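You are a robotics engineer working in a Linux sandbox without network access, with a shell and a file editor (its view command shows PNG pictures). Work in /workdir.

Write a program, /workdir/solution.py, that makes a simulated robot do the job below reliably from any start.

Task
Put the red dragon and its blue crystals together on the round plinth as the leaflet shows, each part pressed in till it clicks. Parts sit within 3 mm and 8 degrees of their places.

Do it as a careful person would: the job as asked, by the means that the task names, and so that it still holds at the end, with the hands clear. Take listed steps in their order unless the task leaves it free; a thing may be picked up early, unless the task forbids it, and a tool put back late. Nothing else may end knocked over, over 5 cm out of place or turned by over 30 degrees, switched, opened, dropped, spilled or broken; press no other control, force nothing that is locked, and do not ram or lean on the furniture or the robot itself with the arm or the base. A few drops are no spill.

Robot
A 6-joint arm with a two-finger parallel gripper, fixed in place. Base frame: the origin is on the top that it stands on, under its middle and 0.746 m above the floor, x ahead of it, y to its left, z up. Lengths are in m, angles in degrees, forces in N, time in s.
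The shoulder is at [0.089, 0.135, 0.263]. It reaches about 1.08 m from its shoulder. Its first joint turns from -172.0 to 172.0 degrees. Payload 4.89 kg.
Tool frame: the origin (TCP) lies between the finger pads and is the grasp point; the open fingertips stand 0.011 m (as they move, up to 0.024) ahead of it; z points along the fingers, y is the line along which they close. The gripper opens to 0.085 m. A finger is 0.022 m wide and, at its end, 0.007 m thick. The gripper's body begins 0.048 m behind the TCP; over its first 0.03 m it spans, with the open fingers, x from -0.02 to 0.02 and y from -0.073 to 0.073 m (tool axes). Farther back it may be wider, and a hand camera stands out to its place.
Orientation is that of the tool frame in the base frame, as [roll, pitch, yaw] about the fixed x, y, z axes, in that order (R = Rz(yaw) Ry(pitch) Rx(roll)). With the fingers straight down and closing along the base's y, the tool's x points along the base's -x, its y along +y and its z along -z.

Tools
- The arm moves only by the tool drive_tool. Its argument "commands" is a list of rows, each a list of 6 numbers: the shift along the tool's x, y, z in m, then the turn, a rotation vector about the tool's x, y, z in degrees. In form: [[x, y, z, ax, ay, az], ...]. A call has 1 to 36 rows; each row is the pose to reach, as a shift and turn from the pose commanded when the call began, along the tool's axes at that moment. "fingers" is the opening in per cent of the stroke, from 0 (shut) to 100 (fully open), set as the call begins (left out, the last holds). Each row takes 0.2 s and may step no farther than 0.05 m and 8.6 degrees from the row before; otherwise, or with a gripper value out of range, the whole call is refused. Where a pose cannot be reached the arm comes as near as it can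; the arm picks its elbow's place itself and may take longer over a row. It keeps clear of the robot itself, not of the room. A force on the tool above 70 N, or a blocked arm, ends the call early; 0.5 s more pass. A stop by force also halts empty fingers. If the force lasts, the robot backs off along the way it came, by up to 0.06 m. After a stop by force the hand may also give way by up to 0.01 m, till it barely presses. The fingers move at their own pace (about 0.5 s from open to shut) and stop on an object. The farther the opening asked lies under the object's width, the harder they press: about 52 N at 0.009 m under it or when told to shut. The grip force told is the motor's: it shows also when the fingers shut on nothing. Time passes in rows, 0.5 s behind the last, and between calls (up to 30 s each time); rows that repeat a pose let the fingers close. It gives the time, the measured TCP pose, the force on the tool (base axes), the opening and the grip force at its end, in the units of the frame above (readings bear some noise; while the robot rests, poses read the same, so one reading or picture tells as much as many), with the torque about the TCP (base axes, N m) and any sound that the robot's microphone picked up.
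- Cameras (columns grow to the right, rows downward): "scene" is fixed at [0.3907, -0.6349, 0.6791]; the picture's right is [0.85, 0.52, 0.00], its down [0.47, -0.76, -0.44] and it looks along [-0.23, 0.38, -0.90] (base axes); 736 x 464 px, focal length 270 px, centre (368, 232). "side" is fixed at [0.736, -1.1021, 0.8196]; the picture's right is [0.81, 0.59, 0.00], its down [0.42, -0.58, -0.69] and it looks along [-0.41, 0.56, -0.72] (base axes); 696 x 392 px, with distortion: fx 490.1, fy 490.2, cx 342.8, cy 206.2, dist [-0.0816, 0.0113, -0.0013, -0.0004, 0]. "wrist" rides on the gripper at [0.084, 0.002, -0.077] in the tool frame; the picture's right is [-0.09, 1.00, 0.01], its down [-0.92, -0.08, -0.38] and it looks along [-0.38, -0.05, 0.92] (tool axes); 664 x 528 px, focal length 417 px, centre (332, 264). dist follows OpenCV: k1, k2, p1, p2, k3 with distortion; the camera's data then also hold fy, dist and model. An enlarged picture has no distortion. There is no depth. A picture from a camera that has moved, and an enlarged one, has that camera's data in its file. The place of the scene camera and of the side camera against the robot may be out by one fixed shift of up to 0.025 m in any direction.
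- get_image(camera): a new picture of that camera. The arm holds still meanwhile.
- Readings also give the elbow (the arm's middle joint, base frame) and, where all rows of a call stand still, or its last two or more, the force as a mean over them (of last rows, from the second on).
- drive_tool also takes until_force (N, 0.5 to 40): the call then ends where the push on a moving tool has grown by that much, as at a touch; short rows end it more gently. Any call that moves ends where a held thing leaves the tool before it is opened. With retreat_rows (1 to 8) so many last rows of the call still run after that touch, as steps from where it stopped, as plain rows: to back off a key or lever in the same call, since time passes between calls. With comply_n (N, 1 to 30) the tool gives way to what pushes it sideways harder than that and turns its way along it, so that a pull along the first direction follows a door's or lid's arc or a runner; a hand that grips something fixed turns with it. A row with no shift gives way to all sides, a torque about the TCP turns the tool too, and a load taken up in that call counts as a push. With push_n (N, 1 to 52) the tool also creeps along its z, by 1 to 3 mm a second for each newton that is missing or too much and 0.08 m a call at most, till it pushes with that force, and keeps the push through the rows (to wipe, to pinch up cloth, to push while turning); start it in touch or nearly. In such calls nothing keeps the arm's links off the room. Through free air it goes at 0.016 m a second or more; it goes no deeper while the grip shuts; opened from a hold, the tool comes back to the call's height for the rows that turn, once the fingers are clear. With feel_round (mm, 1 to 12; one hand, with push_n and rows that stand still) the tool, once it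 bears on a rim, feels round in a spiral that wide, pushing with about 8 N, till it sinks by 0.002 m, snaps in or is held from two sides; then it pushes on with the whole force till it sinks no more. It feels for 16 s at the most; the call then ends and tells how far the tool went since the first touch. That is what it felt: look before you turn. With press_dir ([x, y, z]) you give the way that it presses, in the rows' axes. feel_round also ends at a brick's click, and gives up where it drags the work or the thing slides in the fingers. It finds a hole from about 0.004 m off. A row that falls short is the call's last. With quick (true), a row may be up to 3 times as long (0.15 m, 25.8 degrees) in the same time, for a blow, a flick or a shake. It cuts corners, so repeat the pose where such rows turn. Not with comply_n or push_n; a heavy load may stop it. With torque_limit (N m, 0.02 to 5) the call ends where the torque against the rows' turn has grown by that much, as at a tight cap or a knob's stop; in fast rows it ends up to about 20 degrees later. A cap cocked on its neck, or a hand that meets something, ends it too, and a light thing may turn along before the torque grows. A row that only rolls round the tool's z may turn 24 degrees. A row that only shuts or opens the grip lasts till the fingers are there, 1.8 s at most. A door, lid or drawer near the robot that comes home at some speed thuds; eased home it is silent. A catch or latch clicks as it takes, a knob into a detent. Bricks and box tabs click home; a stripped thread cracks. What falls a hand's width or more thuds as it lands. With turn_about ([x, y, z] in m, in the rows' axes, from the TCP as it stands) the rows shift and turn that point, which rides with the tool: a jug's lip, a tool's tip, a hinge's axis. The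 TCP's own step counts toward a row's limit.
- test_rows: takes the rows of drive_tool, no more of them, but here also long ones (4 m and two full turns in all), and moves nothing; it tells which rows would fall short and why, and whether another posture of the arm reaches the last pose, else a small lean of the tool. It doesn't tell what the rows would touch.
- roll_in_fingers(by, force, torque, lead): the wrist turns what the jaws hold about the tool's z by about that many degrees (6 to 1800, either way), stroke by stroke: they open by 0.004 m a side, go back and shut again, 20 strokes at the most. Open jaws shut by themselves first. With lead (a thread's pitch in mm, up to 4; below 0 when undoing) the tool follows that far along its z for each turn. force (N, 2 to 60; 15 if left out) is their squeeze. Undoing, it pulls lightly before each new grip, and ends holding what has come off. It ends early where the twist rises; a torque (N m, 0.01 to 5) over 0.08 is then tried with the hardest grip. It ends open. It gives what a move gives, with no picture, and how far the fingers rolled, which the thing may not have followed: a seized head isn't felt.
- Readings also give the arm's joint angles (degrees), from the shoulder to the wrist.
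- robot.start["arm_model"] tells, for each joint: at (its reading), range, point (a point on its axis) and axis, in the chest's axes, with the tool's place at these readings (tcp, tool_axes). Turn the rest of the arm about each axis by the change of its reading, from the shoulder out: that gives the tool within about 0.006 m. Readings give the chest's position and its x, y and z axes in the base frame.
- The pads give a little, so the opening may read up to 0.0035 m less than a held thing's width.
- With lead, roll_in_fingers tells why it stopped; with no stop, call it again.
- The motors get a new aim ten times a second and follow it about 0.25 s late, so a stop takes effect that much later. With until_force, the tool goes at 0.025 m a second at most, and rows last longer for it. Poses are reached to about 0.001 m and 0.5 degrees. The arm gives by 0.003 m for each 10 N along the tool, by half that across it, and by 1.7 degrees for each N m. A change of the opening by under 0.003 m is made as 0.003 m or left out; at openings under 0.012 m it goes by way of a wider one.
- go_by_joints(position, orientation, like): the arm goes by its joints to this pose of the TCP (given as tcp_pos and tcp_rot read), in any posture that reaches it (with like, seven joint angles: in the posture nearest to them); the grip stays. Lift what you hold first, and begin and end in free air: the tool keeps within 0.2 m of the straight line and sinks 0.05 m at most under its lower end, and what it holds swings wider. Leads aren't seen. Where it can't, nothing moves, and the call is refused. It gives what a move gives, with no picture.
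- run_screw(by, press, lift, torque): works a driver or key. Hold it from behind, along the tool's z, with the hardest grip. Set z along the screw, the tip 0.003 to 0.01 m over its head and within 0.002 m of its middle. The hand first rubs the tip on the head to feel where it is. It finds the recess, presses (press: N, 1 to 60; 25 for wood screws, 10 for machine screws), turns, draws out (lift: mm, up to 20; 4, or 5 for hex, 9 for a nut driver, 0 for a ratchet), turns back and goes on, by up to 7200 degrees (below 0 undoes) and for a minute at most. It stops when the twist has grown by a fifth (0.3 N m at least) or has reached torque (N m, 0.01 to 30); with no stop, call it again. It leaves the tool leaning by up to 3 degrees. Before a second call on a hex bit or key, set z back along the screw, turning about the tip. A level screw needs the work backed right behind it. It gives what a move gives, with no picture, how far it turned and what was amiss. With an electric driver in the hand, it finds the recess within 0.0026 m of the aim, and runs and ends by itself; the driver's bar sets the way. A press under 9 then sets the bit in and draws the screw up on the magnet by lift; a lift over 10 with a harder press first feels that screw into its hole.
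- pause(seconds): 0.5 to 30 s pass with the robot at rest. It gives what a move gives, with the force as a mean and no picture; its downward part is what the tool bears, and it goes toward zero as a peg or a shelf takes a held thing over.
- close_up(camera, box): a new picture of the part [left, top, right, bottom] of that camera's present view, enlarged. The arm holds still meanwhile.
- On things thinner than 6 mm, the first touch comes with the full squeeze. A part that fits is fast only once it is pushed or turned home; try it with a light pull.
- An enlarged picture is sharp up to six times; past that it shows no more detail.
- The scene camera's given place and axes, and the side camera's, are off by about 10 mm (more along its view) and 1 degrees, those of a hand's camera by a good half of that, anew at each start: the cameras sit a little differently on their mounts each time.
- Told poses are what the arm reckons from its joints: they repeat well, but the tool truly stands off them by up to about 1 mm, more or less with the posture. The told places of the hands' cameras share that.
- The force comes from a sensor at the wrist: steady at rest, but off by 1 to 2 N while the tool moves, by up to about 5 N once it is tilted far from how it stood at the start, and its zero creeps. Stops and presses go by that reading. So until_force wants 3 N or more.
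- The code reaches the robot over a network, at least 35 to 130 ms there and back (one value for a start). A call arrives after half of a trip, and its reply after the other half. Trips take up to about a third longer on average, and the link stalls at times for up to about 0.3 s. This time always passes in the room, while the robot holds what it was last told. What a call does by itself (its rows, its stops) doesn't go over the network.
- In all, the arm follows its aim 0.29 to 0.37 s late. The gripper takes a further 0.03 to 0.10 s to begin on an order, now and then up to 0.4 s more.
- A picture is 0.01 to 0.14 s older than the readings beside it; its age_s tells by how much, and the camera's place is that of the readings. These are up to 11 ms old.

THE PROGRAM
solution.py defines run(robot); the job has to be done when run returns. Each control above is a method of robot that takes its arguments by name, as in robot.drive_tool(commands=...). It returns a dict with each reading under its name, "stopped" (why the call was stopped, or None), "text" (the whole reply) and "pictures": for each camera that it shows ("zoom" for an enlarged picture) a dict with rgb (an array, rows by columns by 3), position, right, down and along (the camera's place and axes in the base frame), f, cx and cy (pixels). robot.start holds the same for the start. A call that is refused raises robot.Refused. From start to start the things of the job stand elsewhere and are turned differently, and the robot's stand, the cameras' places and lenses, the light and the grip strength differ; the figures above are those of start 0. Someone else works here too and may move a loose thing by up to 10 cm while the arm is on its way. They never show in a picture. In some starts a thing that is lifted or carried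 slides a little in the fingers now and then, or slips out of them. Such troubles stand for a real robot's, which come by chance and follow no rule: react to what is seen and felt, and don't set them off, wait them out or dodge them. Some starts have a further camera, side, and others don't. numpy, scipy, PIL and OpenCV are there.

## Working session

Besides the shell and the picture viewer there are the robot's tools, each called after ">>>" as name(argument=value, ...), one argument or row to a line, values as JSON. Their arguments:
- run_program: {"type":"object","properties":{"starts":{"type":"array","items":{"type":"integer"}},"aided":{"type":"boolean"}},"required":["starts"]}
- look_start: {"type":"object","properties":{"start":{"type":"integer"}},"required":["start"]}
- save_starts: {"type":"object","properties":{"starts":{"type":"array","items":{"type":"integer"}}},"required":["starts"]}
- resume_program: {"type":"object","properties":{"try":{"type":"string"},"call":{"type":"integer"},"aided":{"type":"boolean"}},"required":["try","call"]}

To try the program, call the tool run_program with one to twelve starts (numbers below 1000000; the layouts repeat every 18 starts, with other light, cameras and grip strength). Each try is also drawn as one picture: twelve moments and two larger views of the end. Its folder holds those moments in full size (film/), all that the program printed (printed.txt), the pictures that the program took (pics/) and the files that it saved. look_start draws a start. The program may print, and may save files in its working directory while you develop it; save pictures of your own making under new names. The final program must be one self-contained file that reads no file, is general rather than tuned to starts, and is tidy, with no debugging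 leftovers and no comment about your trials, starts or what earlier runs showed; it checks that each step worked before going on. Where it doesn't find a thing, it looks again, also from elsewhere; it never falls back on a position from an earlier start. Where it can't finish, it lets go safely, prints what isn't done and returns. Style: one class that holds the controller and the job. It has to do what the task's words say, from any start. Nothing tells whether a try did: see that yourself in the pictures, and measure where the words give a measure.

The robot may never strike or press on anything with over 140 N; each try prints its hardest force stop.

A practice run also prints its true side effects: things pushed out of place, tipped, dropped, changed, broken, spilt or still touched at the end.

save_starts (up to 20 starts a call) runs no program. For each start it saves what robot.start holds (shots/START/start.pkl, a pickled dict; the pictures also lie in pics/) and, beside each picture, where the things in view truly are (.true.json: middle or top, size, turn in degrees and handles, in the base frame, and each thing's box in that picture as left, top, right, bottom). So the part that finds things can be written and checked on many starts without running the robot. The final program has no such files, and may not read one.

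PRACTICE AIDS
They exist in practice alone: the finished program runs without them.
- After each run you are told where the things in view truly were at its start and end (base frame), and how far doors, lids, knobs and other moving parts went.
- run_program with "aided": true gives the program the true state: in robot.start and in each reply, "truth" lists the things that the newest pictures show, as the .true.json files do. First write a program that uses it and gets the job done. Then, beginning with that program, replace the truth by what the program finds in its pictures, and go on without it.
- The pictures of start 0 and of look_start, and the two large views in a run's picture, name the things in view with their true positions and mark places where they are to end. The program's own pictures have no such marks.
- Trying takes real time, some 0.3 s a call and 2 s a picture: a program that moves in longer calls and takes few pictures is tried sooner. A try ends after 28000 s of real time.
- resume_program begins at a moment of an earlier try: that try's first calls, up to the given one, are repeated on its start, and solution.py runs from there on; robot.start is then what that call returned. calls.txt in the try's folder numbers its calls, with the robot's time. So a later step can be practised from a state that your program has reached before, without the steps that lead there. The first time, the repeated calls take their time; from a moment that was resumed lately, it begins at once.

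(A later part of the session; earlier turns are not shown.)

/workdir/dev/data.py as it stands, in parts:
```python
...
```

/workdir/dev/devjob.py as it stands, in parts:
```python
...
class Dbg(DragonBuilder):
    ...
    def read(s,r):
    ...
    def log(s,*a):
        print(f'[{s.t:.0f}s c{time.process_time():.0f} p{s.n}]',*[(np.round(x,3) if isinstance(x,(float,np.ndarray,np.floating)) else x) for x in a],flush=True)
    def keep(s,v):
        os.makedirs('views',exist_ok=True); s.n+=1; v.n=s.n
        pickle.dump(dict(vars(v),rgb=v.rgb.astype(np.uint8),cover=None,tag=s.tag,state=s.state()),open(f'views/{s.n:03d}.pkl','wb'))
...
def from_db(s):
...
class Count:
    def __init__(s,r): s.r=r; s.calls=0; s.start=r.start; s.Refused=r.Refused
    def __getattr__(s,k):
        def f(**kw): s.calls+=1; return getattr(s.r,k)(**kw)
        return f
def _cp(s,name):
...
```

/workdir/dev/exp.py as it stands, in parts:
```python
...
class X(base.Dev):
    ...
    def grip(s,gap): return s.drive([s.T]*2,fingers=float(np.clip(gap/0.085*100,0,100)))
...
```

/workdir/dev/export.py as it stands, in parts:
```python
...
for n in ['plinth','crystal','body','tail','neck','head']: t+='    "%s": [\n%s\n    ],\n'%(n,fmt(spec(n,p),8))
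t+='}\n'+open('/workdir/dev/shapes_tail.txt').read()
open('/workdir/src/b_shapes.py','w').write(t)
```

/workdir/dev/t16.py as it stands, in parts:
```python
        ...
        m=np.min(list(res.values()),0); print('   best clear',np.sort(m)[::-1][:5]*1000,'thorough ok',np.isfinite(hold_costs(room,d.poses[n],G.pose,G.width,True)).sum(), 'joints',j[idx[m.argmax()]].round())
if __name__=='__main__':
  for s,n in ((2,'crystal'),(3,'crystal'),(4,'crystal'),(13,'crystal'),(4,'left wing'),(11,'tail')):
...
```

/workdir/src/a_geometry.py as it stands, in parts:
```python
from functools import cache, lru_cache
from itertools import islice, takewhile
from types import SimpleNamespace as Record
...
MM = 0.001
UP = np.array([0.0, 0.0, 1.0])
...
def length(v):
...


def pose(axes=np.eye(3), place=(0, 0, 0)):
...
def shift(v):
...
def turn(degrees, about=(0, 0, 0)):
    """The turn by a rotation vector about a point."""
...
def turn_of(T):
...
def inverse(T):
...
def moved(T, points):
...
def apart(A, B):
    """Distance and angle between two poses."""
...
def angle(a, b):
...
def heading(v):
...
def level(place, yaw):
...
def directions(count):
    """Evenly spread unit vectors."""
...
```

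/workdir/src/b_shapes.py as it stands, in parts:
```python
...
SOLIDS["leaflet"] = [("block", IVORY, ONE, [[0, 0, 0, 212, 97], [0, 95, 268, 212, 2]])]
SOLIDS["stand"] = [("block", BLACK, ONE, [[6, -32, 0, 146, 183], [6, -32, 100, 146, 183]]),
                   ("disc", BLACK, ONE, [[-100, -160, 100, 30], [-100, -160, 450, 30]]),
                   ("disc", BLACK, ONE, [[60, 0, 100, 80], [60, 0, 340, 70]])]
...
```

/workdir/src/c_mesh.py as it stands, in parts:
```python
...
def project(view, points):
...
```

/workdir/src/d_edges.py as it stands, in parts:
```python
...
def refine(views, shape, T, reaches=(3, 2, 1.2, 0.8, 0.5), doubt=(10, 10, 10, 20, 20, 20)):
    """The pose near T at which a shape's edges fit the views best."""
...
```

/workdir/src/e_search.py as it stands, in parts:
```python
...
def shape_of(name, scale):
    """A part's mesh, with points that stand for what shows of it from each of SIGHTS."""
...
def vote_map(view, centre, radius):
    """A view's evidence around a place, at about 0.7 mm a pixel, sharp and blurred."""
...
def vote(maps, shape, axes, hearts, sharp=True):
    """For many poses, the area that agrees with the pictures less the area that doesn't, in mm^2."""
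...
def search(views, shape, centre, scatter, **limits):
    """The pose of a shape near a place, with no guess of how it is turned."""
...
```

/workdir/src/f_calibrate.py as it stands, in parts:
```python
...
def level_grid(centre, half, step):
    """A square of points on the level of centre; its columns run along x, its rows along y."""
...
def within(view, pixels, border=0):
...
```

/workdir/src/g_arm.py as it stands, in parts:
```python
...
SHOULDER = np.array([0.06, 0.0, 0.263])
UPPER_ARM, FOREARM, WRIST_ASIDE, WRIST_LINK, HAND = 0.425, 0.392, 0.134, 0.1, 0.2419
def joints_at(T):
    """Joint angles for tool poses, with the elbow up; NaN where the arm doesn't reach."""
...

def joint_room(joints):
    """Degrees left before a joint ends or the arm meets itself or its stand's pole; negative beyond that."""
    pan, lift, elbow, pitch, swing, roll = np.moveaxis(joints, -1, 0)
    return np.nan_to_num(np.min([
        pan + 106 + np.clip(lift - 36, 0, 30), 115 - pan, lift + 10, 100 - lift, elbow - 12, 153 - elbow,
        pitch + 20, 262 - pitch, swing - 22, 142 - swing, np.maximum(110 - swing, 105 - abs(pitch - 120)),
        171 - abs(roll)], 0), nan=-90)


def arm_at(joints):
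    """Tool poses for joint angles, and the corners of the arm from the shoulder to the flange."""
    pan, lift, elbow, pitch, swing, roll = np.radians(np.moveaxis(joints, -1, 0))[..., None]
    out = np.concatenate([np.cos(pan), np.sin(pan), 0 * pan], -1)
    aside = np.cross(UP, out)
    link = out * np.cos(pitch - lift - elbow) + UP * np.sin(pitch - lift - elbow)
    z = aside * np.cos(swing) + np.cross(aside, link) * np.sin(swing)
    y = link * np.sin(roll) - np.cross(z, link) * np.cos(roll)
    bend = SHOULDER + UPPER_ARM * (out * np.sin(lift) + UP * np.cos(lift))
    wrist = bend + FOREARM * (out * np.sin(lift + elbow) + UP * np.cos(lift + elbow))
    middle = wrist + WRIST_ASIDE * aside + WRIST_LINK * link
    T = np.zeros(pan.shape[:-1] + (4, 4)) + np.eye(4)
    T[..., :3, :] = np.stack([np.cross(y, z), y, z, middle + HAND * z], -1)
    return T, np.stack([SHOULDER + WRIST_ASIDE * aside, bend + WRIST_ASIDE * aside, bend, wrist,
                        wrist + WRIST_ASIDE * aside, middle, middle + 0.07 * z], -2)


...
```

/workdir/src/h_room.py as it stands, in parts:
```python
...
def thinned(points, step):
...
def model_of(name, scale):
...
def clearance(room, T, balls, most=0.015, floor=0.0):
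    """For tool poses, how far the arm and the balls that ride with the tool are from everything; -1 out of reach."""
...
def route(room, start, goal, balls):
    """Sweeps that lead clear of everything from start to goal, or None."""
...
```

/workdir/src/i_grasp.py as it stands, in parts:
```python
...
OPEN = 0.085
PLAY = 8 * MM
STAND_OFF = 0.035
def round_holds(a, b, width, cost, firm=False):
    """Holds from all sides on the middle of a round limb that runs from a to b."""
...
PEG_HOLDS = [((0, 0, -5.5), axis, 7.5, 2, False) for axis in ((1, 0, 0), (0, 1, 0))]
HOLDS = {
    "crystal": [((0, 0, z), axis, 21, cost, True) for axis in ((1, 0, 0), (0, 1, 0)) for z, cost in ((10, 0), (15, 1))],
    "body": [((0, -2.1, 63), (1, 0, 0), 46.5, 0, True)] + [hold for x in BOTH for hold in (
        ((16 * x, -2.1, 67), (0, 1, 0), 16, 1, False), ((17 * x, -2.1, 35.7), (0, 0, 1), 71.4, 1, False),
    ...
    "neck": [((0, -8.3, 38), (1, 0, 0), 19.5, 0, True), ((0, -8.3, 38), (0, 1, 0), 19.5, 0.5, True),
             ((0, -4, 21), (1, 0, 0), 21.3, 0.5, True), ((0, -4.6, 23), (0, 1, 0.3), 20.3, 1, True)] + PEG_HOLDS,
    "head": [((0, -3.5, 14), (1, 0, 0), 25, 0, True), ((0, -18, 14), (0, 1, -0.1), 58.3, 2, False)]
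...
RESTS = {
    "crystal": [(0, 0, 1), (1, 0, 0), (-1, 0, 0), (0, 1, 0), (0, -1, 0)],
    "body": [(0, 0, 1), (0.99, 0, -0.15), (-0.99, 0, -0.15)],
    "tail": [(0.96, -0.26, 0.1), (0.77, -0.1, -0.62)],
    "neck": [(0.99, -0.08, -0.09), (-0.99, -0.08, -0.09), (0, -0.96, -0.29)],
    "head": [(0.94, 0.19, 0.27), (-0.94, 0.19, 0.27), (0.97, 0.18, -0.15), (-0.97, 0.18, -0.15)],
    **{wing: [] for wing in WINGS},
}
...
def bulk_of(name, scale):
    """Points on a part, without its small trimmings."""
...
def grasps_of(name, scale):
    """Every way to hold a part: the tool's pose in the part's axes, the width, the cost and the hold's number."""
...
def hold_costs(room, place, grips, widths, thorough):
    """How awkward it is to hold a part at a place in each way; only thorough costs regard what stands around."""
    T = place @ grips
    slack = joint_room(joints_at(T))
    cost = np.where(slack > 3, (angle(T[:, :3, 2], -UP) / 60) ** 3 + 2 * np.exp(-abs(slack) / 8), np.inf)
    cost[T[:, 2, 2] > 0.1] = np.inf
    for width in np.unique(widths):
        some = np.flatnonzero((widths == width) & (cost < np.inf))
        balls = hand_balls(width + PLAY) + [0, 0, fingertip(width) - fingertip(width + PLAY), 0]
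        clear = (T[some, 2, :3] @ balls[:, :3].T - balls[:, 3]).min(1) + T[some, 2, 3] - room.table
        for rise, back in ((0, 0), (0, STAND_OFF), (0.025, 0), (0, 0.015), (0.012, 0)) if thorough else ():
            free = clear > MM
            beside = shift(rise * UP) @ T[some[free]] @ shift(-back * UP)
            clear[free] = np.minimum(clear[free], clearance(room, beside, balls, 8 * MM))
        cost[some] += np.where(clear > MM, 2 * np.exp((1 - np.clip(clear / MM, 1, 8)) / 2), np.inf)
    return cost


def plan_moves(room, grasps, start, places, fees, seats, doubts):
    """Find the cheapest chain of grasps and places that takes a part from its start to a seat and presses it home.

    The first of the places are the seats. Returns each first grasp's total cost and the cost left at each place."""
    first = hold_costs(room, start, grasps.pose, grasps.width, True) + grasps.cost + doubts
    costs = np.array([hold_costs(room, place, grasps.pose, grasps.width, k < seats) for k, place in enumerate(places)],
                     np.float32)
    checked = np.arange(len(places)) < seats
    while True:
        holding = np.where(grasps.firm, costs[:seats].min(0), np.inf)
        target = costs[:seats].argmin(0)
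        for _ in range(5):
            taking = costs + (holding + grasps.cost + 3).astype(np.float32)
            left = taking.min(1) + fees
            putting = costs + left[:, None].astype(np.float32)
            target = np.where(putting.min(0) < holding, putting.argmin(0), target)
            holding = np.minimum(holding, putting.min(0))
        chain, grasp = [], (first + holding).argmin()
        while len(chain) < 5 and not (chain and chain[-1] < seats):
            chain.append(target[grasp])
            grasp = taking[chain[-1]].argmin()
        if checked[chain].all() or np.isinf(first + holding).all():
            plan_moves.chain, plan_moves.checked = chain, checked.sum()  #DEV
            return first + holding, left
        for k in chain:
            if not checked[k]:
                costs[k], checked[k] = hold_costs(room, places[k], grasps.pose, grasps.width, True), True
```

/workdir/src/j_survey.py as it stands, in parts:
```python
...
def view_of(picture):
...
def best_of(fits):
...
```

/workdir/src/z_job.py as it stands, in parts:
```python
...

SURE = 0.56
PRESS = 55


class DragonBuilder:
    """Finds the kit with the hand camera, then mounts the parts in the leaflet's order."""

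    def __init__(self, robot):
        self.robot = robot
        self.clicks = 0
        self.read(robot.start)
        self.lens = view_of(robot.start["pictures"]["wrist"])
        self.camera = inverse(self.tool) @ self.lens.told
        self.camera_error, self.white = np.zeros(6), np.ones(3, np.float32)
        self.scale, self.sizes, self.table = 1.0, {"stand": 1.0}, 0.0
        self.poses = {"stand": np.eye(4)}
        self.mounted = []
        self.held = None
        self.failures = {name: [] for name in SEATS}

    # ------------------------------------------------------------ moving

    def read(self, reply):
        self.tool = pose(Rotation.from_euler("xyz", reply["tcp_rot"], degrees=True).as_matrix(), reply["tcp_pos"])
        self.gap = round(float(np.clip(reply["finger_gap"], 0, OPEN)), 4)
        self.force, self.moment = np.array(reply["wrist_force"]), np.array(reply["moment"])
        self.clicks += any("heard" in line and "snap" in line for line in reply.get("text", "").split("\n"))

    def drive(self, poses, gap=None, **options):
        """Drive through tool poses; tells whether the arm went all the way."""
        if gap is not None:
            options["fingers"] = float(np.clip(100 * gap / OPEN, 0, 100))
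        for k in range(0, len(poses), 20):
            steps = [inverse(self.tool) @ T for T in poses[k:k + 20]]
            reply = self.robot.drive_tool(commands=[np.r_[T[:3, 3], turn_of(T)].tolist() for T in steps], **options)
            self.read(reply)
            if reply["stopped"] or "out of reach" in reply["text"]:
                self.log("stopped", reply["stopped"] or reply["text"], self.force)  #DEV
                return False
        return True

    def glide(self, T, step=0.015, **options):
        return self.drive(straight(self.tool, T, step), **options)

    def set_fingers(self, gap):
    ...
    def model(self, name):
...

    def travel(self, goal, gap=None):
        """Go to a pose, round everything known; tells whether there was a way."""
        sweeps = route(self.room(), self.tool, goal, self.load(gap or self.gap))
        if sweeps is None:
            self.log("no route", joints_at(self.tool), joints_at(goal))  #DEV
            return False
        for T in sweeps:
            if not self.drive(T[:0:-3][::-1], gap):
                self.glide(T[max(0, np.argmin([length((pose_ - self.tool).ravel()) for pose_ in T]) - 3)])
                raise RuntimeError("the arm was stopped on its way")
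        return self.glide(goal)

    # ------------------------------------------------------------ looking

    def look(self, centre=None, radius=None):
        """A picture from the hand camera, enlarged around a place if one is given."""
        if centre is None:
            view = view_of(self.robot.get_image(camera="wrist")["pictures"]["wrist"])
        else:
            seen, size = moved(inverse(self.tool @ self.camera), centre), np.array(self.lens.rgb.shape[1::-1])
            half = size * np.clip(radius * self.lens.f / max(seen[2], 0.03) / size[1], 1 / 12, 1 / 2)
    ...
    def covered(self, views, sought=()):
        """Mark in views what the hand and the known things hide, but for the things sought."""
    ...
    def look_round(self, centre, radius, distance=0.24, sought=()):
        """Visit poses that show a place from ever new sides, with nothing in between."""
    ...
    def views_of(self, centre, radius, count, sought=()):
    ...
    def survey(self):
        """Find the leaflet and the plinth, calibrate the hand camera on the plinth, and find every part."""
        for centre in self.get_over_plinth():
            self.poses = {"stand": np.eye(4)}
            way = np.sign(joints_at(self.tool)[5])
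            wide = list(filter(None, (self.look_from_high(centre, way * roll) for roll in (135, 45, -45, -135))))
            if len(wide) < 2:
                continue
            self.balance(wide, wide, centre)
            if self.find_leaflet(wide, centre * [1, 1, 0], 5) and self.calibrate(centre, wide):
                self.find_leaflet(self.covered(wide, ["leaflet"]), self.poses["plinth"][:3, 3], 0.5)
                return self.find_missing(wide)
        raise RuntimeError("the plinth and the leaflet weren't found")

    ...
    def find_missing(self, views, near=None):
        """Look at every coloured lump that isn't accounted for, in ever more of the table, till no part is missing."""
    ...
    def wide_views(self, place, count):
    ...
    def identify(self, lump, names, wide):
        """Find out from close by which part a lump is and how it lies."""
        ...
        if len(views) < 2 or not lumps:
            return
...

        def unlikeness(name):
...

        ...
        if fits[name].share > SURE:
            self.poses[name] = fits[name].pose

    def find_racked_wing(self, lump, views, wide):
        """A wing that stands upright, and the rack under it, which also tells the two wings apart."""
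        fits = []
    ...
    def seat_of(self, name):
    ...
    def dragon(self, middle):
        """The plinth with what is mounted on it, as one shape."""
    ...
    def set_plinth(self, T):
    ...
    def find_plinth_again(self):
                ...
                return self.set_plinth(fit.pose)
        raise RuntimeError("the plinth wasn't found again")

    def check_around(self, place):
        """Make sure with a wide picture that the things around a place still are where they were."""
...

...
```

```bash
cd /workdir && cp -r src dev/src_v1 && cat > dev/ed.py <<'E'
def sub(f,a,b,n=1):
    f='/workdir/'+f; s=open(f).read(); assert s.count(a)>=1,(f,a); assert n==0 or s.count(a)==n,(f,a,s.count(a)); open(f,'w').write(s.replace(a,b))
def between(f,a,b,new):
    f='/workdir/'+f; s=open(f).read(); i=s.index(a); j=s.index(b,i) if b else len(s); open(f,'w').write(s[:i]+new+s[j:])
E
cd dev && python3 - <<'E'
from ed import *
between('src/g_arm.py','def joint_room','def arm_at','''def joint_room(joints):
    """Degrees left before a joint ends or the arm meets itself or its stand's pole; negative beyond that."""
    pan, lift, elbow, pitch, swing, roll = np.moveaxis(joints, -1, 0)
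    pole = (complex(*POLE) * MM - complex(*SHOULDER[:2])) * np.exp(-1j * np.radians(pan))
    bend = UPPER_ARM * np.sin(np.radians(lift))
    wrist = bend + FOREARM * np.sin(np.radians(lift + elbow))
    to_pole = np.min([abs(pole - bend) - 0.098, abs(pole - wrist + 0.04j) - 0.095,
                      abs(pole - np.clip(pole.real, bend, wrist)) - 0.087], 0)
    return np.nan_to_num(np.min([
        np.degrees(to_pole / abs(pole)), pan + 135, 118 - pan, lift + 12, 100 - lift, elbow - 14, 157 - elbow,
        pitch + 20, 260 - pitch, swing - 24, 141 - swing, np.maximum(108 - swing, 103 - abs(pitch - 120)),
        171 - abs(roll)], 0), nan=-90)


''')
for f in ('src/b_shapes.py','dev/shapes_tail.txt'):
    sub(f,'SOLIDS["stand"] = [','POLE = (-100, -160)\nSOLIDS["stand"] = [')
    sub(f,'[[-100, -160, 100, 30], [-100, -160, 450, 30]]','[[*POLE, 100, 45], [*POLE, 130, 30], [*POLE, 300, 30]]')
g='src/i_grasp.py'
sub(g,'''for z, cost in ((10, 0), (15, 1))],''','''for z, cost in ((10, 0), (15, 1))]
               + round_holds((0, 0, 37), (0, 0, 45), 10.5, 3) + [((0, 0, 25), (0, 0, 1), 50, 5, False)],''')
sub(g,'''((0, -4.6, 23), (0, 1, 0.3), 20.3, 1, True)] + PEG_HOLDS,''','''((0, -4.6, 23), (0, 1, 0.3), 20.3, 1, True),
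             ((0, -2, 18), (0, 0, 1), 56.7, 3, False)]
            + round_holds((0, -3, 18), (0, -6, 28), 21, 4) + PEG_HOLDS,''')
sub(g,'slack > 3,','slack > 1,')
between(g,'def plan_moves',None,'''def plan_moves(room, grasps, start, places, fit_to_end, doubts):
    """Find the cheapest chain of grasps and places that takes a part from its start to a place that is a goal.

    Returns each first grasp's total cost, and notes at each place the cost that is left from there."""
    first = hold_costs(room, start, grasps.pose, grasps.width, True) + grasps.cost + doubts
    goals, fees = np.flatnonzero([place.goal for place in places]), np.array([place.fee for place in places])
    if np.isinf(first).all() or not len(goals):
        return first + np.inf
    costs = np.array([hold_costs(room, place.pose, grasps.pose, grasps.width, False) for place in places], np.float32)
    checked = set()
    while True:
        ending = costs[goals] + fees[goals, None]
        holding, target = np.where(fit_to_end, ending.min(0), np.inf), goals[ending.argmin(0)]
        done = np.ones(len(target), bool)
        for _ in range(5):
            taking = costs + (holding + grasps.cost + 3).astype(np.float32)
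            left = taking.min(1) + fees + [0 if place.stable else np.inf for place in places]
            putting = costs + left[:, None].astype(np.float32)
            better = putting.min(0) < holding
            holding, target = np.minimum(holding, putting.min(0)), np.where(better, putting.argmin(0), target)
            done &= ~better
        chain = [(first + holding).argmin()]
        while len(chain) < 6 and not done[chain[-1]]:
            chain.append(taking[target[chain[-1]]].argmin())
        unchecked = set(target[chain]) - checked
        if not unchecked or np.isinf(first + holding).all():
            plan_moves.chain, plan_moves.checked = target[chain], len(checked)  #DEV
            for place, cost in zip(places, left):
                place.left = cost
            return first + holding
        for k in unchecked:
            costs[k] = hold_costs(room, places[k].pose, grasps.pose, grasps.width, True)
        checked |= unchecked
''')
E
python3 - <<'E'
from devjob import *
for n in ['left wing','tail','head','neck']:
    P=bulk_of(n,1.0); H=ConvexHull(P); sk=model_of(n,1.0).skin; c=sk.mean(0)
    U=directions(20000); h=(c@U.T-(P[H.vertices]@U.T).min(0))
    t=cKDTree(U); nb=t.query(U,60)[1]; m=np.flatnonzero(h<=h[nb].min(1))
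    print(n,c*1000,[(U[k].round(2).tolist(),round(h[k]*1000,1)) for k in m[np.argsort(h[m])][:5]])
E
```

```text
left wing [39.0968  4.0894 50.0742] [([0.08, -1.0, -0.04], np.float64(5.4)), ([-0.16, 0.99, -0.0], np.float64(6.3))]
tail [ 8.3741 27.0739 22.4516] [([0.79, -0.17, -0.59], np.float64(13.1)), ([0.95, -0.29, 0.14], np.float64(13.7)), ([0.94, -0.22, -0.26], np.float64(13.7)), ([-0.81, -0.05, 0.59], np.float64(13.8)), ([-0.88, 0.05, 0.48], np.float64(13.9))]
head [  0.0241 -10.2498  13.5533] [([-0.94, 0.17, 0.28], np.float64(11.1)), ([0.95, 0.17, 0.27], np.float64(11.1)), ([0.03, 0.31, -0.95], np.float64(15.9)), ([0.3, 0.34, -0.89], np.float64(16.6)), ([0.03, 0.42, 0.91], np.float64(18.5))]
neck [ 0.0225 -5.2064 22.1762] [([-0.14, 0.98, 0.17], np.float64(10.4)), ([-0.46, 0.88, 0.15], np.float64(10.5)), ([0.12, 0.98, 0.17], np.float64(10.5)), ([0.39, 0.91, 0.15], np.float64(10.5)), ([0.49, 0.86, 0.14], np.float64(10.5))]
```

```bash
cd /workdir/dev && python3 - <<'E'
from ed import *
sub('src/i_grasp.py'," + fees + [0 if place.stable else np.inf for place in places]"," + fees")
sub('src/i_grasp.py',"**{wing: [] for wing in WINGS},","**{wing: [(0.08 * x, -1, -0.04), (-0.16 * x, 0.99, 0)] for wing, x in zip(WINGS, (-1, 1))},")
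j='src/z_job.py'
between(j,'SURE = 0.56','    def glide','''SURE = 0.56
PRESS = 55


class Setback(Exception):
    """A step went wrong; a new look and a new try may mend it."""


class DragonBuilder:
    """Finds the kit with the hand camera, then mounts the parts in the leaflet's order."""

    def __init__(self, robot):
        self.robot = robot
        self.held, self.clicked = None, set()
        self.read(robot.start)
        self.lens = view_of(robot.start["pictures"]["wrist"])
        self.camera = inverse(self.tool) @ self.lens.told
        self.camera_error, self.white = np.zeros(6), np.ones(3, np.float32)
        self.scale, self.sizes, self.table = 1.0, {"stand": 1.0}, 0.0
        self.poses, self.last_seen, self.on_table = {"stand": np.eye(4)}, {}, []
        self.mounted = []
        self.failures = {name: [] for name in SEATS}

    # ------------------------------------------------------------ moving

    def read(self, reply):
        self.tool = pose(Rotation.from_euler("xyz", reply["tcp_rot"], degrees=True).as_matrix(), reply["tcp_pos"])
        self.gap = round(float(np.clip(reply["finger_gap"], 0, OPEN)), 4)
        self.force = np.array(reply["wrist_force"])
        if self.held and any("heard" in line and "snap" in line for line in reply["text"].split("\\n")):
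            self.clicked.add(self.held.name)
        if self.held and self.gap < 1.2 * MM:
            name = self.held.name
            self.last_seen[name], self.held = np.r_[self.tool[:2, 3], self.table], None
            raise Setback(f"the {name} slipped out of the fingers")

    def drive(self, poses, gap=None, **options):
        """Drive through tool poses; tells whether the arm went all the way."""
        if gap is not None:
            options["fingers"] = float(np.clip(100 * gap / OPEN, 0, 100))
        for k in range(0, len(poses), 20):
            steps = [inverse(self.tool) @ T for T in poses[k:k + 20]]
            reply = self.robot.drive_tool(commands=[np.r_[T[:3, 3], turn_of(T)].tolist() for T in steps], **options)
            self.note(reply, options)  #DEV
            self.read(reply)
            if reply["stopped"] or "out of reach" in reply["text"]:
                return False
        return True

''')
between(j,'    def travel','    # ------------------------------------------------------------ looking','''    def travel(self, goal, gap=None):
        """Go to a pose, round everything known; tells whether there was a way."""
        sweeps = route(self.room(), self.tool, goal, self.load(gap or self.gap))
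        if sweeps is None:
            self.log("no route", joints_at(self.tool).round(), joints_at(goal).round())  #DEV
            return False
        for T in sweeps:
            if not self.drive(T[:0:-3][::-1], gap):
                self.glide(T[max(0, length((T - self.tool).reshape(-1, 16)).argmin() - 3)])
                raise Setback("the arm was stopped on its way")
        return self.glide(goal)

''')
sub(j,'''        raise RuntimeError("the plinth and the leaflet weren't found")''','''        raise Setback("the plinth and the leaflet weren't found")''')
sub(j,'''        raise RuntimeError("the plinth wasn't found again")''','''        raise Setback("the plinth wasn't found again")''')
sub(j,'''            self.poses[name] = fits[name].pose

''','''            self.poses[name] = fits[name].pose
            self.on_table.append(moved(fits[name].pose, shape_of(name, self.scale).middle))

''')
between(j,'    def check_around',None,'''    def check_around(self, place, but):
        """Make sure with a wide picture that the things around a place, but one, still are where they were."""
        for view in self.wide_views(place, 1):
            doubted = []
            for name in self.loose(but):
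                shape, T = shape_of(name, self.scale), self.poses[name]
                heart = moved(T, shape.heart)
                if within(view, project(view, heart), 15):
                    votes = vote_map(self.covered([view], [name])[0], heart, shape.radius)
                    if vote([votes], shape, T[None, :3, :3], heart[None])[0] * MM ** 2 < -0.15 * shape.areas.min():
                        doubted.append(name)
            centre = self.poses["plinth"][:3, 3]
            if within(view, project(view, centre), 20):
                fit = refine(self.covered([view], ["plinth"] + self.mounted), self.dragon(centre), self.poses["plinth"],
                             (3, 2, 1), (1, 1, 0.5, 0.1, 0.1, 0.5))
                self.log("plinth check", fit.share, "doubted", doubted)  #DEV
                if fit.share < 0.45:
                    self.find_plinth_again()
            for name in doubted:
                self.locate(name)

    def loose(self, but):
        return [name for name in SEATS if name in self.poses and name not in self.mounted + [but]]

    def locate(self, name):
        """Look closely at how a part lies now, and search if it isn't where it was; returns the views that show it."""
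        shape = shape_of(name, self.scale)
        for _ in range(3):
            if name not in self.poses:
                self.find_missing([], self.last_seen.get(name))
            if name not in self.poses:
                break
            guess = self.poses[name]
            views = self.covered(self.views_of(moved(guess, shape.middle), shape.radius + 0.012, 2, [name]), [name])
            fit = refine(views, shape, guess)
            if fit.share < 0.68 and views:
                fit = best_of([fit, search(views, shape, moved(guess, shape.heart), 0.008)])
            self.log("locate", name, fit.share, np.round(apart(guess, fit.pose), 4), "up", fit.pose[2, :3].round(2))  #DEV
            if fit.share > SURE:
                self.poses[name] = fit.pose
                return views
            self.last_seen[name] = self.poses.pop(name)[:3, 3]
        return []

    def in_seat(self, name, height):
        """Whether a part stands in its seat, less than a height from home."""
        error = inverse(self.seat_of(name)) @ self.poses[name]
        turned = min(length(turn_of(error @ turn(UP * yaw))) for yaw in range(0, 360, 90 if name == "crystal" else 360))
        return length(error[:2, 3]) < 2.8 * MM and abs(error[2, 3]) < height and turned < 7.5

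    # ------------------------------------------------------------ planning

    def free_spots(self, room, radius):
        """Up to five spots of the table with room for a part."""
        # The table top is convex, so it lies under everything between the things that stand on it.
        feet = [moved(T, self.model(name).mesh.points) for name, T in self.poses.items() if name in ("leaflet",) + RACKS]
        sides = ConvexHull(np.vstack(feet + self.on_table + [self.poses["plinth"][:3, 3]])[:, :2]).equations
        spots = level_grid(np.r_[self.poses["plinth"][:2, 3], self.table], 0.5, 0.015).reshape(-1, 3)
        spots = spots[(spots[:, :2] @ sides[:, :2].T + sides[:, 2]).max(1) < -0.4 * radius]
        free = cKDTree(thinned(room.cloud.tree.data * [1, 1, 0], 4 * MM)[:, :2]).query(spots[:, :2])[0] - radius
        for _ in range(5):
            if free.max() > 4 * MM:
                yield spots[free.argmax()]
                free[length(spots - spots[free.argmax()]) < 0.09] = 0

    def places_for(self, name, room):
        """Where a part can be put: its seat first, then free rack holes and free spots on the table."""
        bulk, shape, places = bulk_of(name, self.scale), shape_of(name, self.scale), []
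        pegged = bulk[:, 2].min() < -MM

        def add(T, on, fee):
            depth = 0 if on == "table" else (10.5 if pegged else 6.8) * self.scale * MM
            places.append(Record(pose=T, on=on, depth=depth, fee=fee, left=fee + 5, goal=on == "plinth"))

        for yaw in range(0, 360, 90 if name == "crystal" else 360):
            add(self.seat_of(name) @ turn(UP * yaw), "plinth", 8 if name == "head" else 0)
        for rack in [rack for rack in RACKS if rack in self.poses and pegged]:
            for y, yaw in product(RACK_HOLES[rack], range(0, 360, 90)):
                T = self.poses[rack] @ level(np.array([0, y, RACK_TOP]) * self.scale * MM, yaw)
                if room.cloud.tree.query(moved(T, bulk[bulk[:, 2] > 8 * MM]), distance_upper_bound=6 * MM)[0].min() > 1:
                    add(T, rack, 1)
        for spot, up, yaw in product(self.free_spots(room, shape.radius), RESTS[name], range(0, 360, 45)):
            tilt = pose(Rotation.align_vectors(UP, up)[0].as_matrix()) @ shift(-shape.middle)
            add(level(spot - UP * moved(tilt, bulk)[:, 2].min(), yaw) @ tilt, "table",
                0.5 if up[2] == 1 else 20 if name in WINGS else 2)
        return places

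    def plan(self, name, without=(), away_from=()):
        """The grasps that can begin to bring a part home, or else away from some points, best first, and its places."""
        grasps, room = grasps_of(name, self.scale), self.room([name, *without])
        places = self.places_for(name, room)
        doubts = np.zeros(len(grasps.cost))
        for k in self.failures[name]:
            alike = length((grasps.pose - grasps.pose[k])[:, :3, :3].reshape(-1, 9)) < 0.8
            doubts += (grasps.hold == grasps.hold[k]) * (0.7 + 1.5 * alike) + alike
        if away_from:
            places = [place for place in places if not place.goal]
            for place in places:
                middle = moved(place.pose, shape_of(name, self.scale).middle)
                place.goal = True
                place.fee += 100 * np.maximum(0.2 - length((middle - away_from)[:, :2]), 0).sum()
        total = plan_moves(room, grasps, self.poses[name], places, grasps.firm | bool(away_from), doubts)
        self.log("plan", name, total.min(), total.min() < np.inf and [places[k].on for k in plan_moves.chain], without, len(away_from))  #DEV
        return [Record(number=k, pose=grasps.pose[k], width=grasps.width[k], final=grasps.firm[k] or bool(away_from))
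                for k in np.argsort(total)[:60] if total[k] < np.inf], places

    def next_move(self, name):
        """The part to move next, with its grasps and places: the one named, or a loose one that is in its way."""
        grasps, places = self.plan(name)
        if grasps:
            return name, grasps, places
        points = [self.poses[name][:3, 3], self.seat_of(name)[:3, 3]]
        for other in sorted(self.loose(name), key=lambda other: length(self.poses[other][:3, 3] - points).min()):
            if self.plan(name, [other])[0]:
                grasps, places = self.plan(other, away_from=points)
                if grasps:
                    return other, grasps, places
        raise Setback(f"there is no way to take the {name} to its seat")

    # ------------------------------------------------------------ handling a part

    def pick(self, name, grasps):
        """Grip a part with the best grasp that the arm gets to."""
        shape, T = shape_of(name, self.scale), self.poses[name]
        for grasp in grasps[:2] + grasps[2::8]:
            self.failures[name].append(grasp.number)
            if self.travel(T @ grasp.pose @ shift(-STAND_OFF * UP), grasp.width + PLAY):
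                break
        else:
            raise Setback(f"the hand doesn't get to the {name}")
        self.log("grasp", grasps_of(name, self.scale).hold[grasp.number], "z", grasp.pose[:3, 2].round(2), "tilt", angle(self.tool[:3, 2], -UP).round())  #DEV
        view = self.look(moved(T, shape.middle), shape.radius + 0.005)
        fit = refine(self.covered([view], [name]), shape, T, doubt=(0.7, 0.7, 0.5, 0.7, 0.7, 0.7))
        self.log("pregrasp", fit.share, ((fit.pose - T)[:3, 3] / MM).round(1))  #DEV
        if fit.share < 0.42:
            raise Setback(f"the {name} isn't where it was")
        T = fit.pose @ grasp.pose
        if self.glide(T, 0.004, until_force=6) or apart(self.tool, T)[0] < 2.5 * MM:
            self.set_fingers(0)
            self.log("gripped", self.gap / MM, grasp.width / MM, self.force)  #DEV
            if self.gap > max(1.5 * MM, 0.75 * grasp.width - 4 * MM):
                self.held = Record(name=name, grip=inverse(fit.pose) @ self.tool, grasp=grasp)
                del self.poses[name]
                return
            self.set_fingers(grasp.width + PLAY)
        self.glide(T @ shift(-STAND_OFF * UP))
        raise Setback(f"the fingers didn't get hold of the {name}")

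    def held_pose(self):
        return self.tool @ inverse(self.held.grip)

    def check_held(self):
        """See how the part sits in the fingers; returns the view."""
        name, T = self.held.name, self.held_pose()
        shape = shape_of(name, self.scale)
        views = self.covered([self.look(moved(T, shape.middle), shape.radius + 0.012)], [name])
        fit = refine(views, shape, T, doubt=(1.5, 1.5, 1.5, 4, 4, 4))
        if fit.share < 0.68:
            turns = Rotation.from_matrix(T[:3, :3]) * Rotation.from_rotvec(
                np.random.default_rng(5).normal(size=(300, 3)) * 0.25)
            fit = best_of([fit, refine(views, shape, T, (8, 6, 4, 3, 2, 1.2, 0.8, 0.5), (3, 3, 3, 10, 10, 10)),
                           search(views, shape, moved(T, shape.heart), 0.002, turns=turns, count=4)])
        E = inverse(T) @ fit.pose  #DEV
        self.log("in hand", fit.share, (E[:3, 3] / MM).round(1), turn_of(E).round(1), "sd", fit.doubt.round(1), "gap", self.gap / MM)  #DEV
        if fit.share > 0.45:
            self.held.grip = inverse(fit.pose) @ self.tool
        return views[0]

    def lift(self):
        """Raise the held part a little, the way that is most clear."""
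        ways = np.r_[[UP], directions(60)[:14]]
        room, load = self.room(), self.load()
        clear = sum(clearance(room, np.array([shift(way * far) @ self.tool for way in ways]), load, 6 * MM)
                    for far in (0.008, 0.016, 0.025))
        upright = self.held_pose()[2, 2] > 0.98
        self.glide(shift(0.025 * ways[0 if upright else np.argmax(clear + 0.01 * ways[:, 2])]) @ self.tool, 0.005)

    def carry(self, places):
        """Take the held part to just over the best place that it can be put in with this grip."""
        room, held = self.room(), self.held
        best_fee = min(place.fee for place in places if place.goal)
        costs = np.array([place.fee - best_fee if place.goal and held.grasp.final else place.left for place in places])
        costs = costs.clip(0, 60) + [hold_costs(room, shift(UP * MM) @ place.pose, held.grip[None],
                                                np.array([held.grasp.width]), True)[0] for place in places]
        for k in np.argsort(costs)[:8]:
            if costs[k] < np.inf and self.travel(shift(UP * (places[k].depth + 0.012)) @ places[k].pose @ held.grip):
                self.log("carried to", places[k].on, costs[k], "up", places[k].pose[2, :3].round(2), "tilt", angle(self.tool[:3, 2], -UP).round())  #DEV
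                return places[k]
        raise Setback(f"there is no place for the {held.name} in this grip")

    def aim(self, place, view):
        """Correct a place by what the view from just over it shows."""
        T, mouth = self.poses[place.on], place.pose[:3, 3]
        if place.on == "plinth":
            names, shape = ["plinth"] + self.mounted, self.dragon(mouth)
        else:
            names, shape = [place.on], Record(mesh=self.model(place.on).mesh, middle=moved(inverse(T), mouth))
        fit = refine(self.covered([view], names), shape, T, doubt=(0.8, 0.8, 0.4, 0.05, 0.05, 0.3))
        self.log("aim", fit.share, ((moved(fit.pose, shape.middle) - mouth) / MM).round(1), turn_of(inverse(T) @ fit.pose)[2])  #DEV
        if fit.share > 0.4:
            place.pose = fit.pose @ inverse(T) @ place.pose
        elif place.on == "plinth" and fit.share:
            self.find_plinth_again()
            return apart(T, self.poses["plinth"]) < (2 * MM, 1)
        return True

    def press(self, place, force, rest):
        """Press the held part down, giving way sideways, till it clicks or bears the force; then ease off."""
        borne = 0
        for _ in range(30):
            push = self.force - rest
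            self.log("   press", (moved(inverse(place.pose), self.held_pose()[:3, 3]) / MM).round(1), push)  #DEV
            borne += push[2] > 0.85 * force
            if borne > 1 or self.held.name in self.clicked or self.height_over(place) < -4 * MM:
                break
            step = np.r_[np.clip(push[:2] / 8, -0.7, 0.7), np.clip((push[2] - force) / 4, -2, 1)]
            self.drive([shift(step * MM) @ self.tool])
        for _ in range(6):
            push = self.force - rest
            if length(push) < 3.5:
                break
            self.drive([shift(np.clip(push / [8, 8, 4], -6, 6) * MM) @ self.tool])

    def height_over(self, place):
        return self.held_pose()[2, 3] - place.pose[2, 3]

    def lower(self, place):
        """Set the held part down or into its hole, feeling round if it lands on the rim; tells whether it is there."""
        T, home = place.pose @ self.held.grip, place.on == "plinth" and self.held.grasp.final
        for rise in (6 * MM, 3 * MM):
            self.glide(shift(UP * (place.depth + rise)) @ T)
        rest = self.force
        self.glide(shift(-2 * MM * UP) @ T, 0.0015, until_force=3.5)
        if place.depth and self.height_over(place) > place.depth - 4 * MM:
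            self.log("feel from", self.height_over(place) / MM)  #DEV
            self.drive([self.tool] * 10, push_n=14 if home else 9, feel_round=5, press_dir=(-self.tool[2, :3]).tolist())
        inside = not place.depth or self.height_over(place) < place.depth - 2.5 * MM
        self.log("lowered", (moved(inverse(place.pose), self.held_pose()[:3, 3]) / MM).round(1))  #DEV
        if inside:
            self.press(place, PRESS if home else 9 if place.depth else 3, rest)
        return inside

    def put(self, places):
        """Put the held part in the best of its places."""
        for _ in range(3):
            self.lift()
            self.check_held()
            place = self.carry(places)
            view = self.check_held()
            if place.on != "table" and not self.aim(place, view):
                places = self.places_for(self.held.name, self.room())
            elif self.lower(place):
                return
        raise Setback(f"the {self.held.name} didn't go into its hole")

    def release(self):
        name, T = self.held.name, self.held_pose()
        self.set_fingers(max(self.gap, self.held.grasp.width) + PLAY)
        self.poses[name], self.held = T, None
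        self.glide(self.tool @ shift(-STAND_OFF * UP), 0.008)

    def put_back(self, T):
        """Set the held part down where it lay or, if there is no way there, on what is below."""
        with suppress(Setback):
            self.lift()
            self.travel(shift(0.02 * UP) @ T @ self.held.grip)
        if self.held:
            self.glide(shift(-0.3 * UP) @ self.tool, 0.003, until_force=4)
            self.release()

    def transfer(self, name, grasps, places):
        """Take a part one step on its way; the hand ends empty."""
        start, seated = self.poses[name], self.in_seat(name, 8 * MM)
        self.pick(name, grasps)
        self.clicked.discard(name)
        try:
            if seated and self.held.grasp.final:
                self.press(places[0], PRESS, self.force)
            else:
                self.put(places)
                self.failures[name].pop()
            self.release()
        finally:
            if self.held:
                self.put_back(start)

    # ------------------------------------------------------------ the job

    def check_home(self, name):
        """Look whether a part that has clicked sits in its place, and note how the plinth stands after the push."""
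        views = self.locate(name)
        if not views:
            return False
        fit = refine(self.covered(views, ["plinth"] + self.mounted), self.dragon(self.seat_of(name)[:3, 3]),
                     self.poses["plinth"], doubt=(1.5, 1.5, 0.2, 0.02, 0.02, 1))
        self.log("plinth after", fit.share, ((fit.pose - self.poses["plinth"])[:3, 3] / MM).round(1))  #DEV
        if fit.share > 0.45:
            self.set_plinth(fit.pose)
        else:
            self.find_plinth_again()
        E = inverse(self.seat_of(name)) @ self.poses[name]  #DEV
        self.log("SEATED", name, (E[:3, 3] / MM).round(1), turn_of(E).round(1))  #DEV
        return self.in_seat(name, 2.5 * MM)

    def mount(self, name):
        trouble = None
        for _ in range(16):
            try:
                if name in self.poses:
                    self.check_around(self.poses[name][:3, 3], name)
                if not self.locate(name):
                    raise Setback(f"the {name} wasn't found")
                self.transfer(*self.next_move(name))
                if name in self.clicked and self.check_home(name):
                    self.mounted.append(name)
                    return self.set_plinth(self.poses["plinth"])
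            except Setback as setback:
                self.log("SETBACK", setback)  #DEV
                trouble = setback
        raise Setback(trouble or f"the {name} didn't click home")

    def run(self):
        try:
            self.survey()
            for name in SEATS:
                self.checkpoint(name)  #DEV
                self.mount(name)
            print("The dragon and its crystals are mounted; every part clicked home.")
        except (Setback, self.robot.Refused) as trouble:
            print(f"Stopped: {trouble}. Not mounted: {', '.join(name for name in SEATS if name not in self.mounted)}.")


def run(robot):
    DragonBuilder(robot).run()
''')
sub('src/a_geometry.py','from functools','from contextlib import suppress\nfrom functools')
sub('src/a_geometry.py','islice, takewhile','islice, product, takewhile')
sub('src/z_job.py','return apart(T, self.poses["plinth"]) < (2 * MM, 1)','return np.less(apart(T, self.poses["plinth"]), (2 * MM, 1)).all()')
sub('dev/devjob.py','''    def keep(s,v):''','''    def note(s,r,o):
        why=r['stopped'] or ('out of reach' in r['text'] and r['text'][:200])
        if why and 'until_force' not in o: s.log('stopped',str(why)[:110],r['wrist_force'])
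        for l in r['text'].split('\\n'):
            if 'heard' in l: s.log(l,r['wrist_force'])
    def keep(s,v):
        tr=getattr(s.robot,'truth',None) or []; old=s.__dict__.setdefault('tr',{})
        for t in tr:
            n=t['name']; c=np.array(t['centre']); L=old.setdefault(n,[])
            if not s.held and all(length(c-x)>0.004 for x in L[-(2 if 'wing' in n else 1):]):
                if len(L)>=(2 if 'wing' in n else 1) and not ('wing' in n and any(length(c-x)<0.004 for x in L)): s.log('TRUE',n,L[-1],'->',c,t['yaw'],t.get('tilt'))
                L.append(c)
        v.truth=tr''')
sub('dev/devjob.py','''        def f(**kw): s.calls+=1; return getattr(s.r,k)(**kw)''','''        def f(**kw):
            s.calls+=1; r=getattr(s.r,k)(**kw); s.truth=r.get('truth'); return r''')
sub('dev/devjob.py','s.calls=0;','s.calls=0; s.truth=None;')
sub('dev/devjob.py','''print(f'[{s.t:.0f}s c{time.process_time():.0f} p{s.n}]',*[(np.round(x,3) if isinstance(x,(float,np.ndarray,np.floating)) else x) for x in a],flush=True)''','''print(f'[{s.t:.0f}s p{s.n}]',' '.join(' '.join(str(np.round(x,3) if isinstance(x,np.ndarray) else round(float(x),2) if isinstance(x,(float,np.floating)) else x) for x in a).split()),flush=True)''')
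E
cat > fake.py <<'E'
from devjob import *
from t16 import why
def random_layout(seed):
    r=np.random.default_rng(seed); d=Fake.__new__(Fake); d.scale=[0.9,0.96,1.03][seed//10%3]; d.table=r.uniform(-.01,0.002); d.sizes={'stand':1.0,'leaflet':1.0}
    h=r.choice([90,90,90,135,135,180,-90])+r.uniform(-5,5)
    y={90:(60,210),135:(30,120),180:(80,210),-90:(-200,-150)}[int(round(h/45)*45)]
    B=turn(UP*h)@shift([-r.uniform(.52,.6),-r.uniform(*y)*MM,d.table])
    P=d.poses={'stand':np.eye(4),'leaflet':B@level([r.uniform(-.05,.05),r.uniform(.25,.29),0],r.uniform(-6,6))}
    for w,k,x in zip(WINGS,RACKS,(-1,1)):
        P[k]=B@shift([.19*x,0,0]); P[w]=P[k]@shift(UP*RACK_TOP*d.scale*MM)@turn([0,2.3*x,0])
    for n in ['plinth','body','tail','head','neck','crystal']:
        tree=cKDTree(np.concatenate([moved(T,d.model(o).skin) for o,T in P.items()]))
        while True:
            if n=='plinth': T=B@level([r.uniform(-.09,.09),r.uniform(-.16,.03),0],r.uniform(0,360)); pts=moved(T,d.model(n).skin[::7])
            else:
                ups=[u for u in RESTS[n] if u[2]!=1]; up=ups[r.integers(len(ups))]
                tilt=pose(Rotation.align_vectors(UP,up)[0].as_matrix())@shift(-shape_of(n,d.scale).middle); b=bulk_of(n,d.scale)
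                x=r.uniform(*{'body':(-.4,-.15),'tail':(-.35,.1)}.get(n,(-.07,.39)))
                T=B@level([x,r.uniform(-.265,.12),-moved(tilt,b)[:,2].min()],r.uniform(0,360))@tilt; pts=moved(T,b[::3])
                if length((pts-P['plinth'][:3,3])[:,:2]).min()<.089*d.scale or (abs(pts[:,:2]-[.006,-.032])<[.146,.183]).all(1).any(): continue
            if tree.query(pts,distance_upper_bound=.003)[0].min()>1: P[n]=T; break
    return d
class Fake(Dbg):
    t=0; quiet=True
    def log(s,*a):
        s.lines.append(a)
        if not s.quiet: super().log(*a)
    def drive(s,poses,gap=None,**o):
        s.tool=np.array(poses[-1]); s.t+=.2*len(poses)+.5
        if gap is not None: s.gap=round(float(min(gap,OPEN)),4)
        return True
    def check_around(s,p,but): list(islice(s.look_round(p,0.05,0.38,s.poses.keys()-{"stand","leaflet"}),1))
    def locate(s,n):
        sh=shape_of(n,s.scale); k=len(list(islice(s.look_round(moved(s.poses[n],sh.middle),sh.radius,sought=[n]),2)))
        if k<2: s.log('SETBACK','fewviews')
        return [1]
    def check_home(s,n): s.locate(n); return True
    def check_held(s): return 1
    def aim(s,p,v): return True
    def pick(s,name,grasps):
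        T=s.poses[name]; grasp=s.reach_for(name,grasps)
        s.tool=T@grasp.pose; s.gap=round(grasp.width,4); s.held=Record(name=name,grip=grasp.pose,grasp=grasp); del s.poses[name]
        s.story+=f' {name[0] if name!=s.tag else ""}h{grasps_of(name,s.scale).hold[grasp.number]}'
    def lower(s,place):
        s.tool=place.pose@s.held.grip; s.story+={'plinth':'P','table':'T'}.get(place.on,'R')
        if place.on=='plinth' and s.held.grasp.final: s.clicked.add(s.held.name)
        return True
    def put_back(s,T): s.tool=T@s.held.grip; s.story+='B'; s.release()
    def next_move(s,n):
        try: return super().next_move(n)
        except Setback: raise KeyError
def play(seed,quiet=True):
    if seed<100: d=from_db(seed); d.__class__=Fake
    else: d=random_layout(seed)
    d.mounted=[]; d.held=None; d.clicked=set(); d.failures={n:[] for n in SEATS}; d.gap=OPEN; d.lines=[]; d.quiet=quiet; d.story=''; d.last_seen={}
    d.on_table=[moved(d.poses[n],shape_of(n,d.scale).middle) for n in SEATS if n in d.poses and n not in WINGS]
    c=d.poses['plinth'][:3,3]; d.tool=level([*c[:2],.36],heading(c-SHOULDER)+166)@turn([180,0,0]); t0=time.time()
    while joint_room(joints_at(d.tool))<2: d.tool=turn(UP*2,SHOULDER)@d.tool
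    for n in SEATS:
        d.tag=n; d.story+=' |'+n[:2]
        try:
            if n in d.poses: d.mount(n); continue
        except (KeyError,Setback) as e:
            d.story+=' FAIL'+('r' if isinstance(e,Setback) else '')
            if not quiet: why(d,n); why(d,n,d.seat_of(n))
        d.mounted.append(n); d.set_plinth(d.poses['plinth'])
    print(seed,d.story,'| noroute',sum(l[0]=='no route' for l in d.lines),'setb',sum(l[0]=='SETBACK' for l in d.lines),f'{time.time()-t0:.0f}s',flush=True); return d
if __name__=='__main__':
    for s in sys.argv[1:]: play(int(s),len(sys.argv)>2)
E
python3 - <<'E'
from ed import *
between('src/z_job.py','    def pick','        self.log("grasp"','''    def reach_for(self, name, grasps):
        """Bring the open hand up to a part, for the best grasp that the arm gets to."""
        for grasp in grasps[:2] + grasps[2::8]:
            self.failures[name].append(grasp.number)
            if self.travel(self.poses[name] @ grasp.pose @ shift(-STAND_OFF * UP), grasp.width + PLAY):
                return grasp
        raise Setback(f"the hand doesn't get to the {name}")

    def pick(self, name, grasps):
        """Take a last look at a part from close by, close in on it and grip it."""
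        shape, T, grasp = shape_of(name, self.scale), self.poses[name], self.reach_for(name, grasps)
''')
E
(python3 fake.py 1 2 3 4 5 6 > /tmp/a.txt 2>&1 &  python3 fake.py 10 11 12 13 14 17 18 >/tmp/b.txt 2>&1; wait); cat /tmp/a.txt /tmp/b.txt
```

```text
Traceback (most recent call last):
  File "/workdir/dev/fake.py", line 69, in <module>
    for s in sys.argv[1:]: play(int(s),len(sys.argv)>2)
                           ~~~~^^^^^^^^^^^^^^^^^^^^^^^^
  File "/workdir/dev/fake.py", line 62, in play
    if n in d.poses: d.mount(n); continue
                     ~~~~~~~^^^
  File "/workdir/src/z_job.py", line 647, in mount
    self.check_around(self.poses[name][:3, 3], name)
    ~~~~~~~~~~~~~~~~~^^^^^^^^^^^^^^^^^^^^^^^^^^^^^^^
  File "/workdir/dev/fake.py", line 32, in check_around
    def check_around(s,p,but): list(islice(s.look_round(p,0.05,0.38,s.poses.keys()-{"stand","leaflet"}),1))
                               ~~~~^^^^^^^^^^^^^^^^^^^^^^^^^^^^^^^^^^^^^^^^^^^^^^^^^^^^^^^^^^^^^^^^^^^^^^^^
  File "/workdir/src/z_job.py", line 138, in look_round
    T = np.array([self.aimed_at(centre, roll, (forward, sideways), far) for roll in range(-160, 161, 20)
                  ~~~~~~~~~~~~~^^^^^^^^^^^^^^^^^^^^^^^^^^^^^^^^^^^^^^^^
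  File "/workdir/src/z_job.py", line 130, in aimed_at
    return shift(centre - moved(T @ self.camera, distance * np.r_[aside, 1])) @ T
                                    ^^^^^^^^^^^
AttributeError: 'Fake' object has no attribute 'camera'
Traceback (most recent call last):
  File "/workdir/dev/fake.py", line 69, in <module>
    for s in sys.argv[1:]: play(int(s),len(sys.argv)>2)
                           ~~~~^^^^^^^^^^^^^^^^^^^^^^^^
  File "/workdir/dev/fake.py", line 62, in play
    if n in d.poses: d.mount(n); continue
                     ~~~~~~~^^^
  File "/workdir/src/z_job.py", line 647, in mount
    self.check_around(self.poses[name][:3, 3], name)
    ~~~~~~~~~~~~~~~~~^^^^^^^^^^^^^^^^^^^^^^^^^^^^^^^
  File "/workdir/dev/fake.py", line 32, in check_around
    def check_around(s,p,but): list(islice(s.look_round(p,0.05,0.38,s.poses.keys()-{"stand","leaflet"}),1))
                               ~~~~^^^^^^^^^^^^^^^^^^^^^^^^^^^^^^^^^^^^^^^^^^^^^^^^^^^^^^^^^^^^^^^^^^^^^^^^
  File "/workdir/src/z_job.py", line 138, in look_round
    T = np.array([self.aimed_at(centre, roll, (forward, sideways), far) for roll in range(-160, 161, 20)
                  ~~~~~~~~~~~~~^^^^^^^^^^^^^^^^^^^^^^^^^^^^^^^^^^^^^^^^
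  File "/workdir/src/z_job.py", line 130, in aimed_at
    return shift(centre - moved(T @ self.camera, distance * np.r_[aside, 1])) @ T
                                    ^^^^^^^^^^^
AttributeError: 'Fake' object has no attribute 'camera'
```

```bash
cd /workdir/dev && sed -i "s/    d.mounted=\[\]; d.held=None; d.clicked/    d.camera=loadstate('018_start5','head').camera; d.mounted=[]; d.held=None; d.clicked/" fake.py && cat > f2.sh <<'E'
#!/bin/bash
# two processes over the given seeds
a=(); b=(); i=0; h=$(( ($#+1)/2 )); for s in "$@"; do if (( i<h )); then a+=($s); else b+=($s); fi; i=$((i+1)); done
cd /workdir/dev; timeout ${TMO:-560} python3 fake.py "${a[@]}" > /tmp/a.txt 2>&1 & timeout ${TMO:-560} python3 fake.py "${b[@]}" > /tmp/b.txt 2>&1; wait
E
chmod +x f2.sh; ./f2.sh 1 2 3 4 5 6 10 11 12 13 14 17 18; tail -n 8 /tmp/a.txt /tmp/b.txt
```

```text
==> /tmp/a.txt <==
                     ~~~~~~~^^^
  File "/workdir/src/z_job.py", line 650, in mount
    self.transfer(*self.next_move(name))
    ~~~~~~~~~~~~~^^^^^^^^^^^^^^^^^^^^^^^
  File "/workdir/src/z_job.py", line 615, in transfer
    self.press(places[0], PRESS, self.force)
                                 ^^^^^^^^^^
AttributeError: 'Fake' object has no attribute 'force'

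==> /tmp/b.txt <==
                     ~~~~~~~^^^
  File "/workdir/src/z_job.py", line 650, in mount
    self.transfer(*self.next_move(name))
    ~~~~~~~~~~~~~^^^^^^^^^^^^^^^^^^^^^^^
  File "/workdir/src/z_job.py", line 615, in transfer
    self.press(places[0], PRESS, self.force)
                                 ^^^^^^^^^^
AttributeError: 'Fake' object has no attribute 'force'
```

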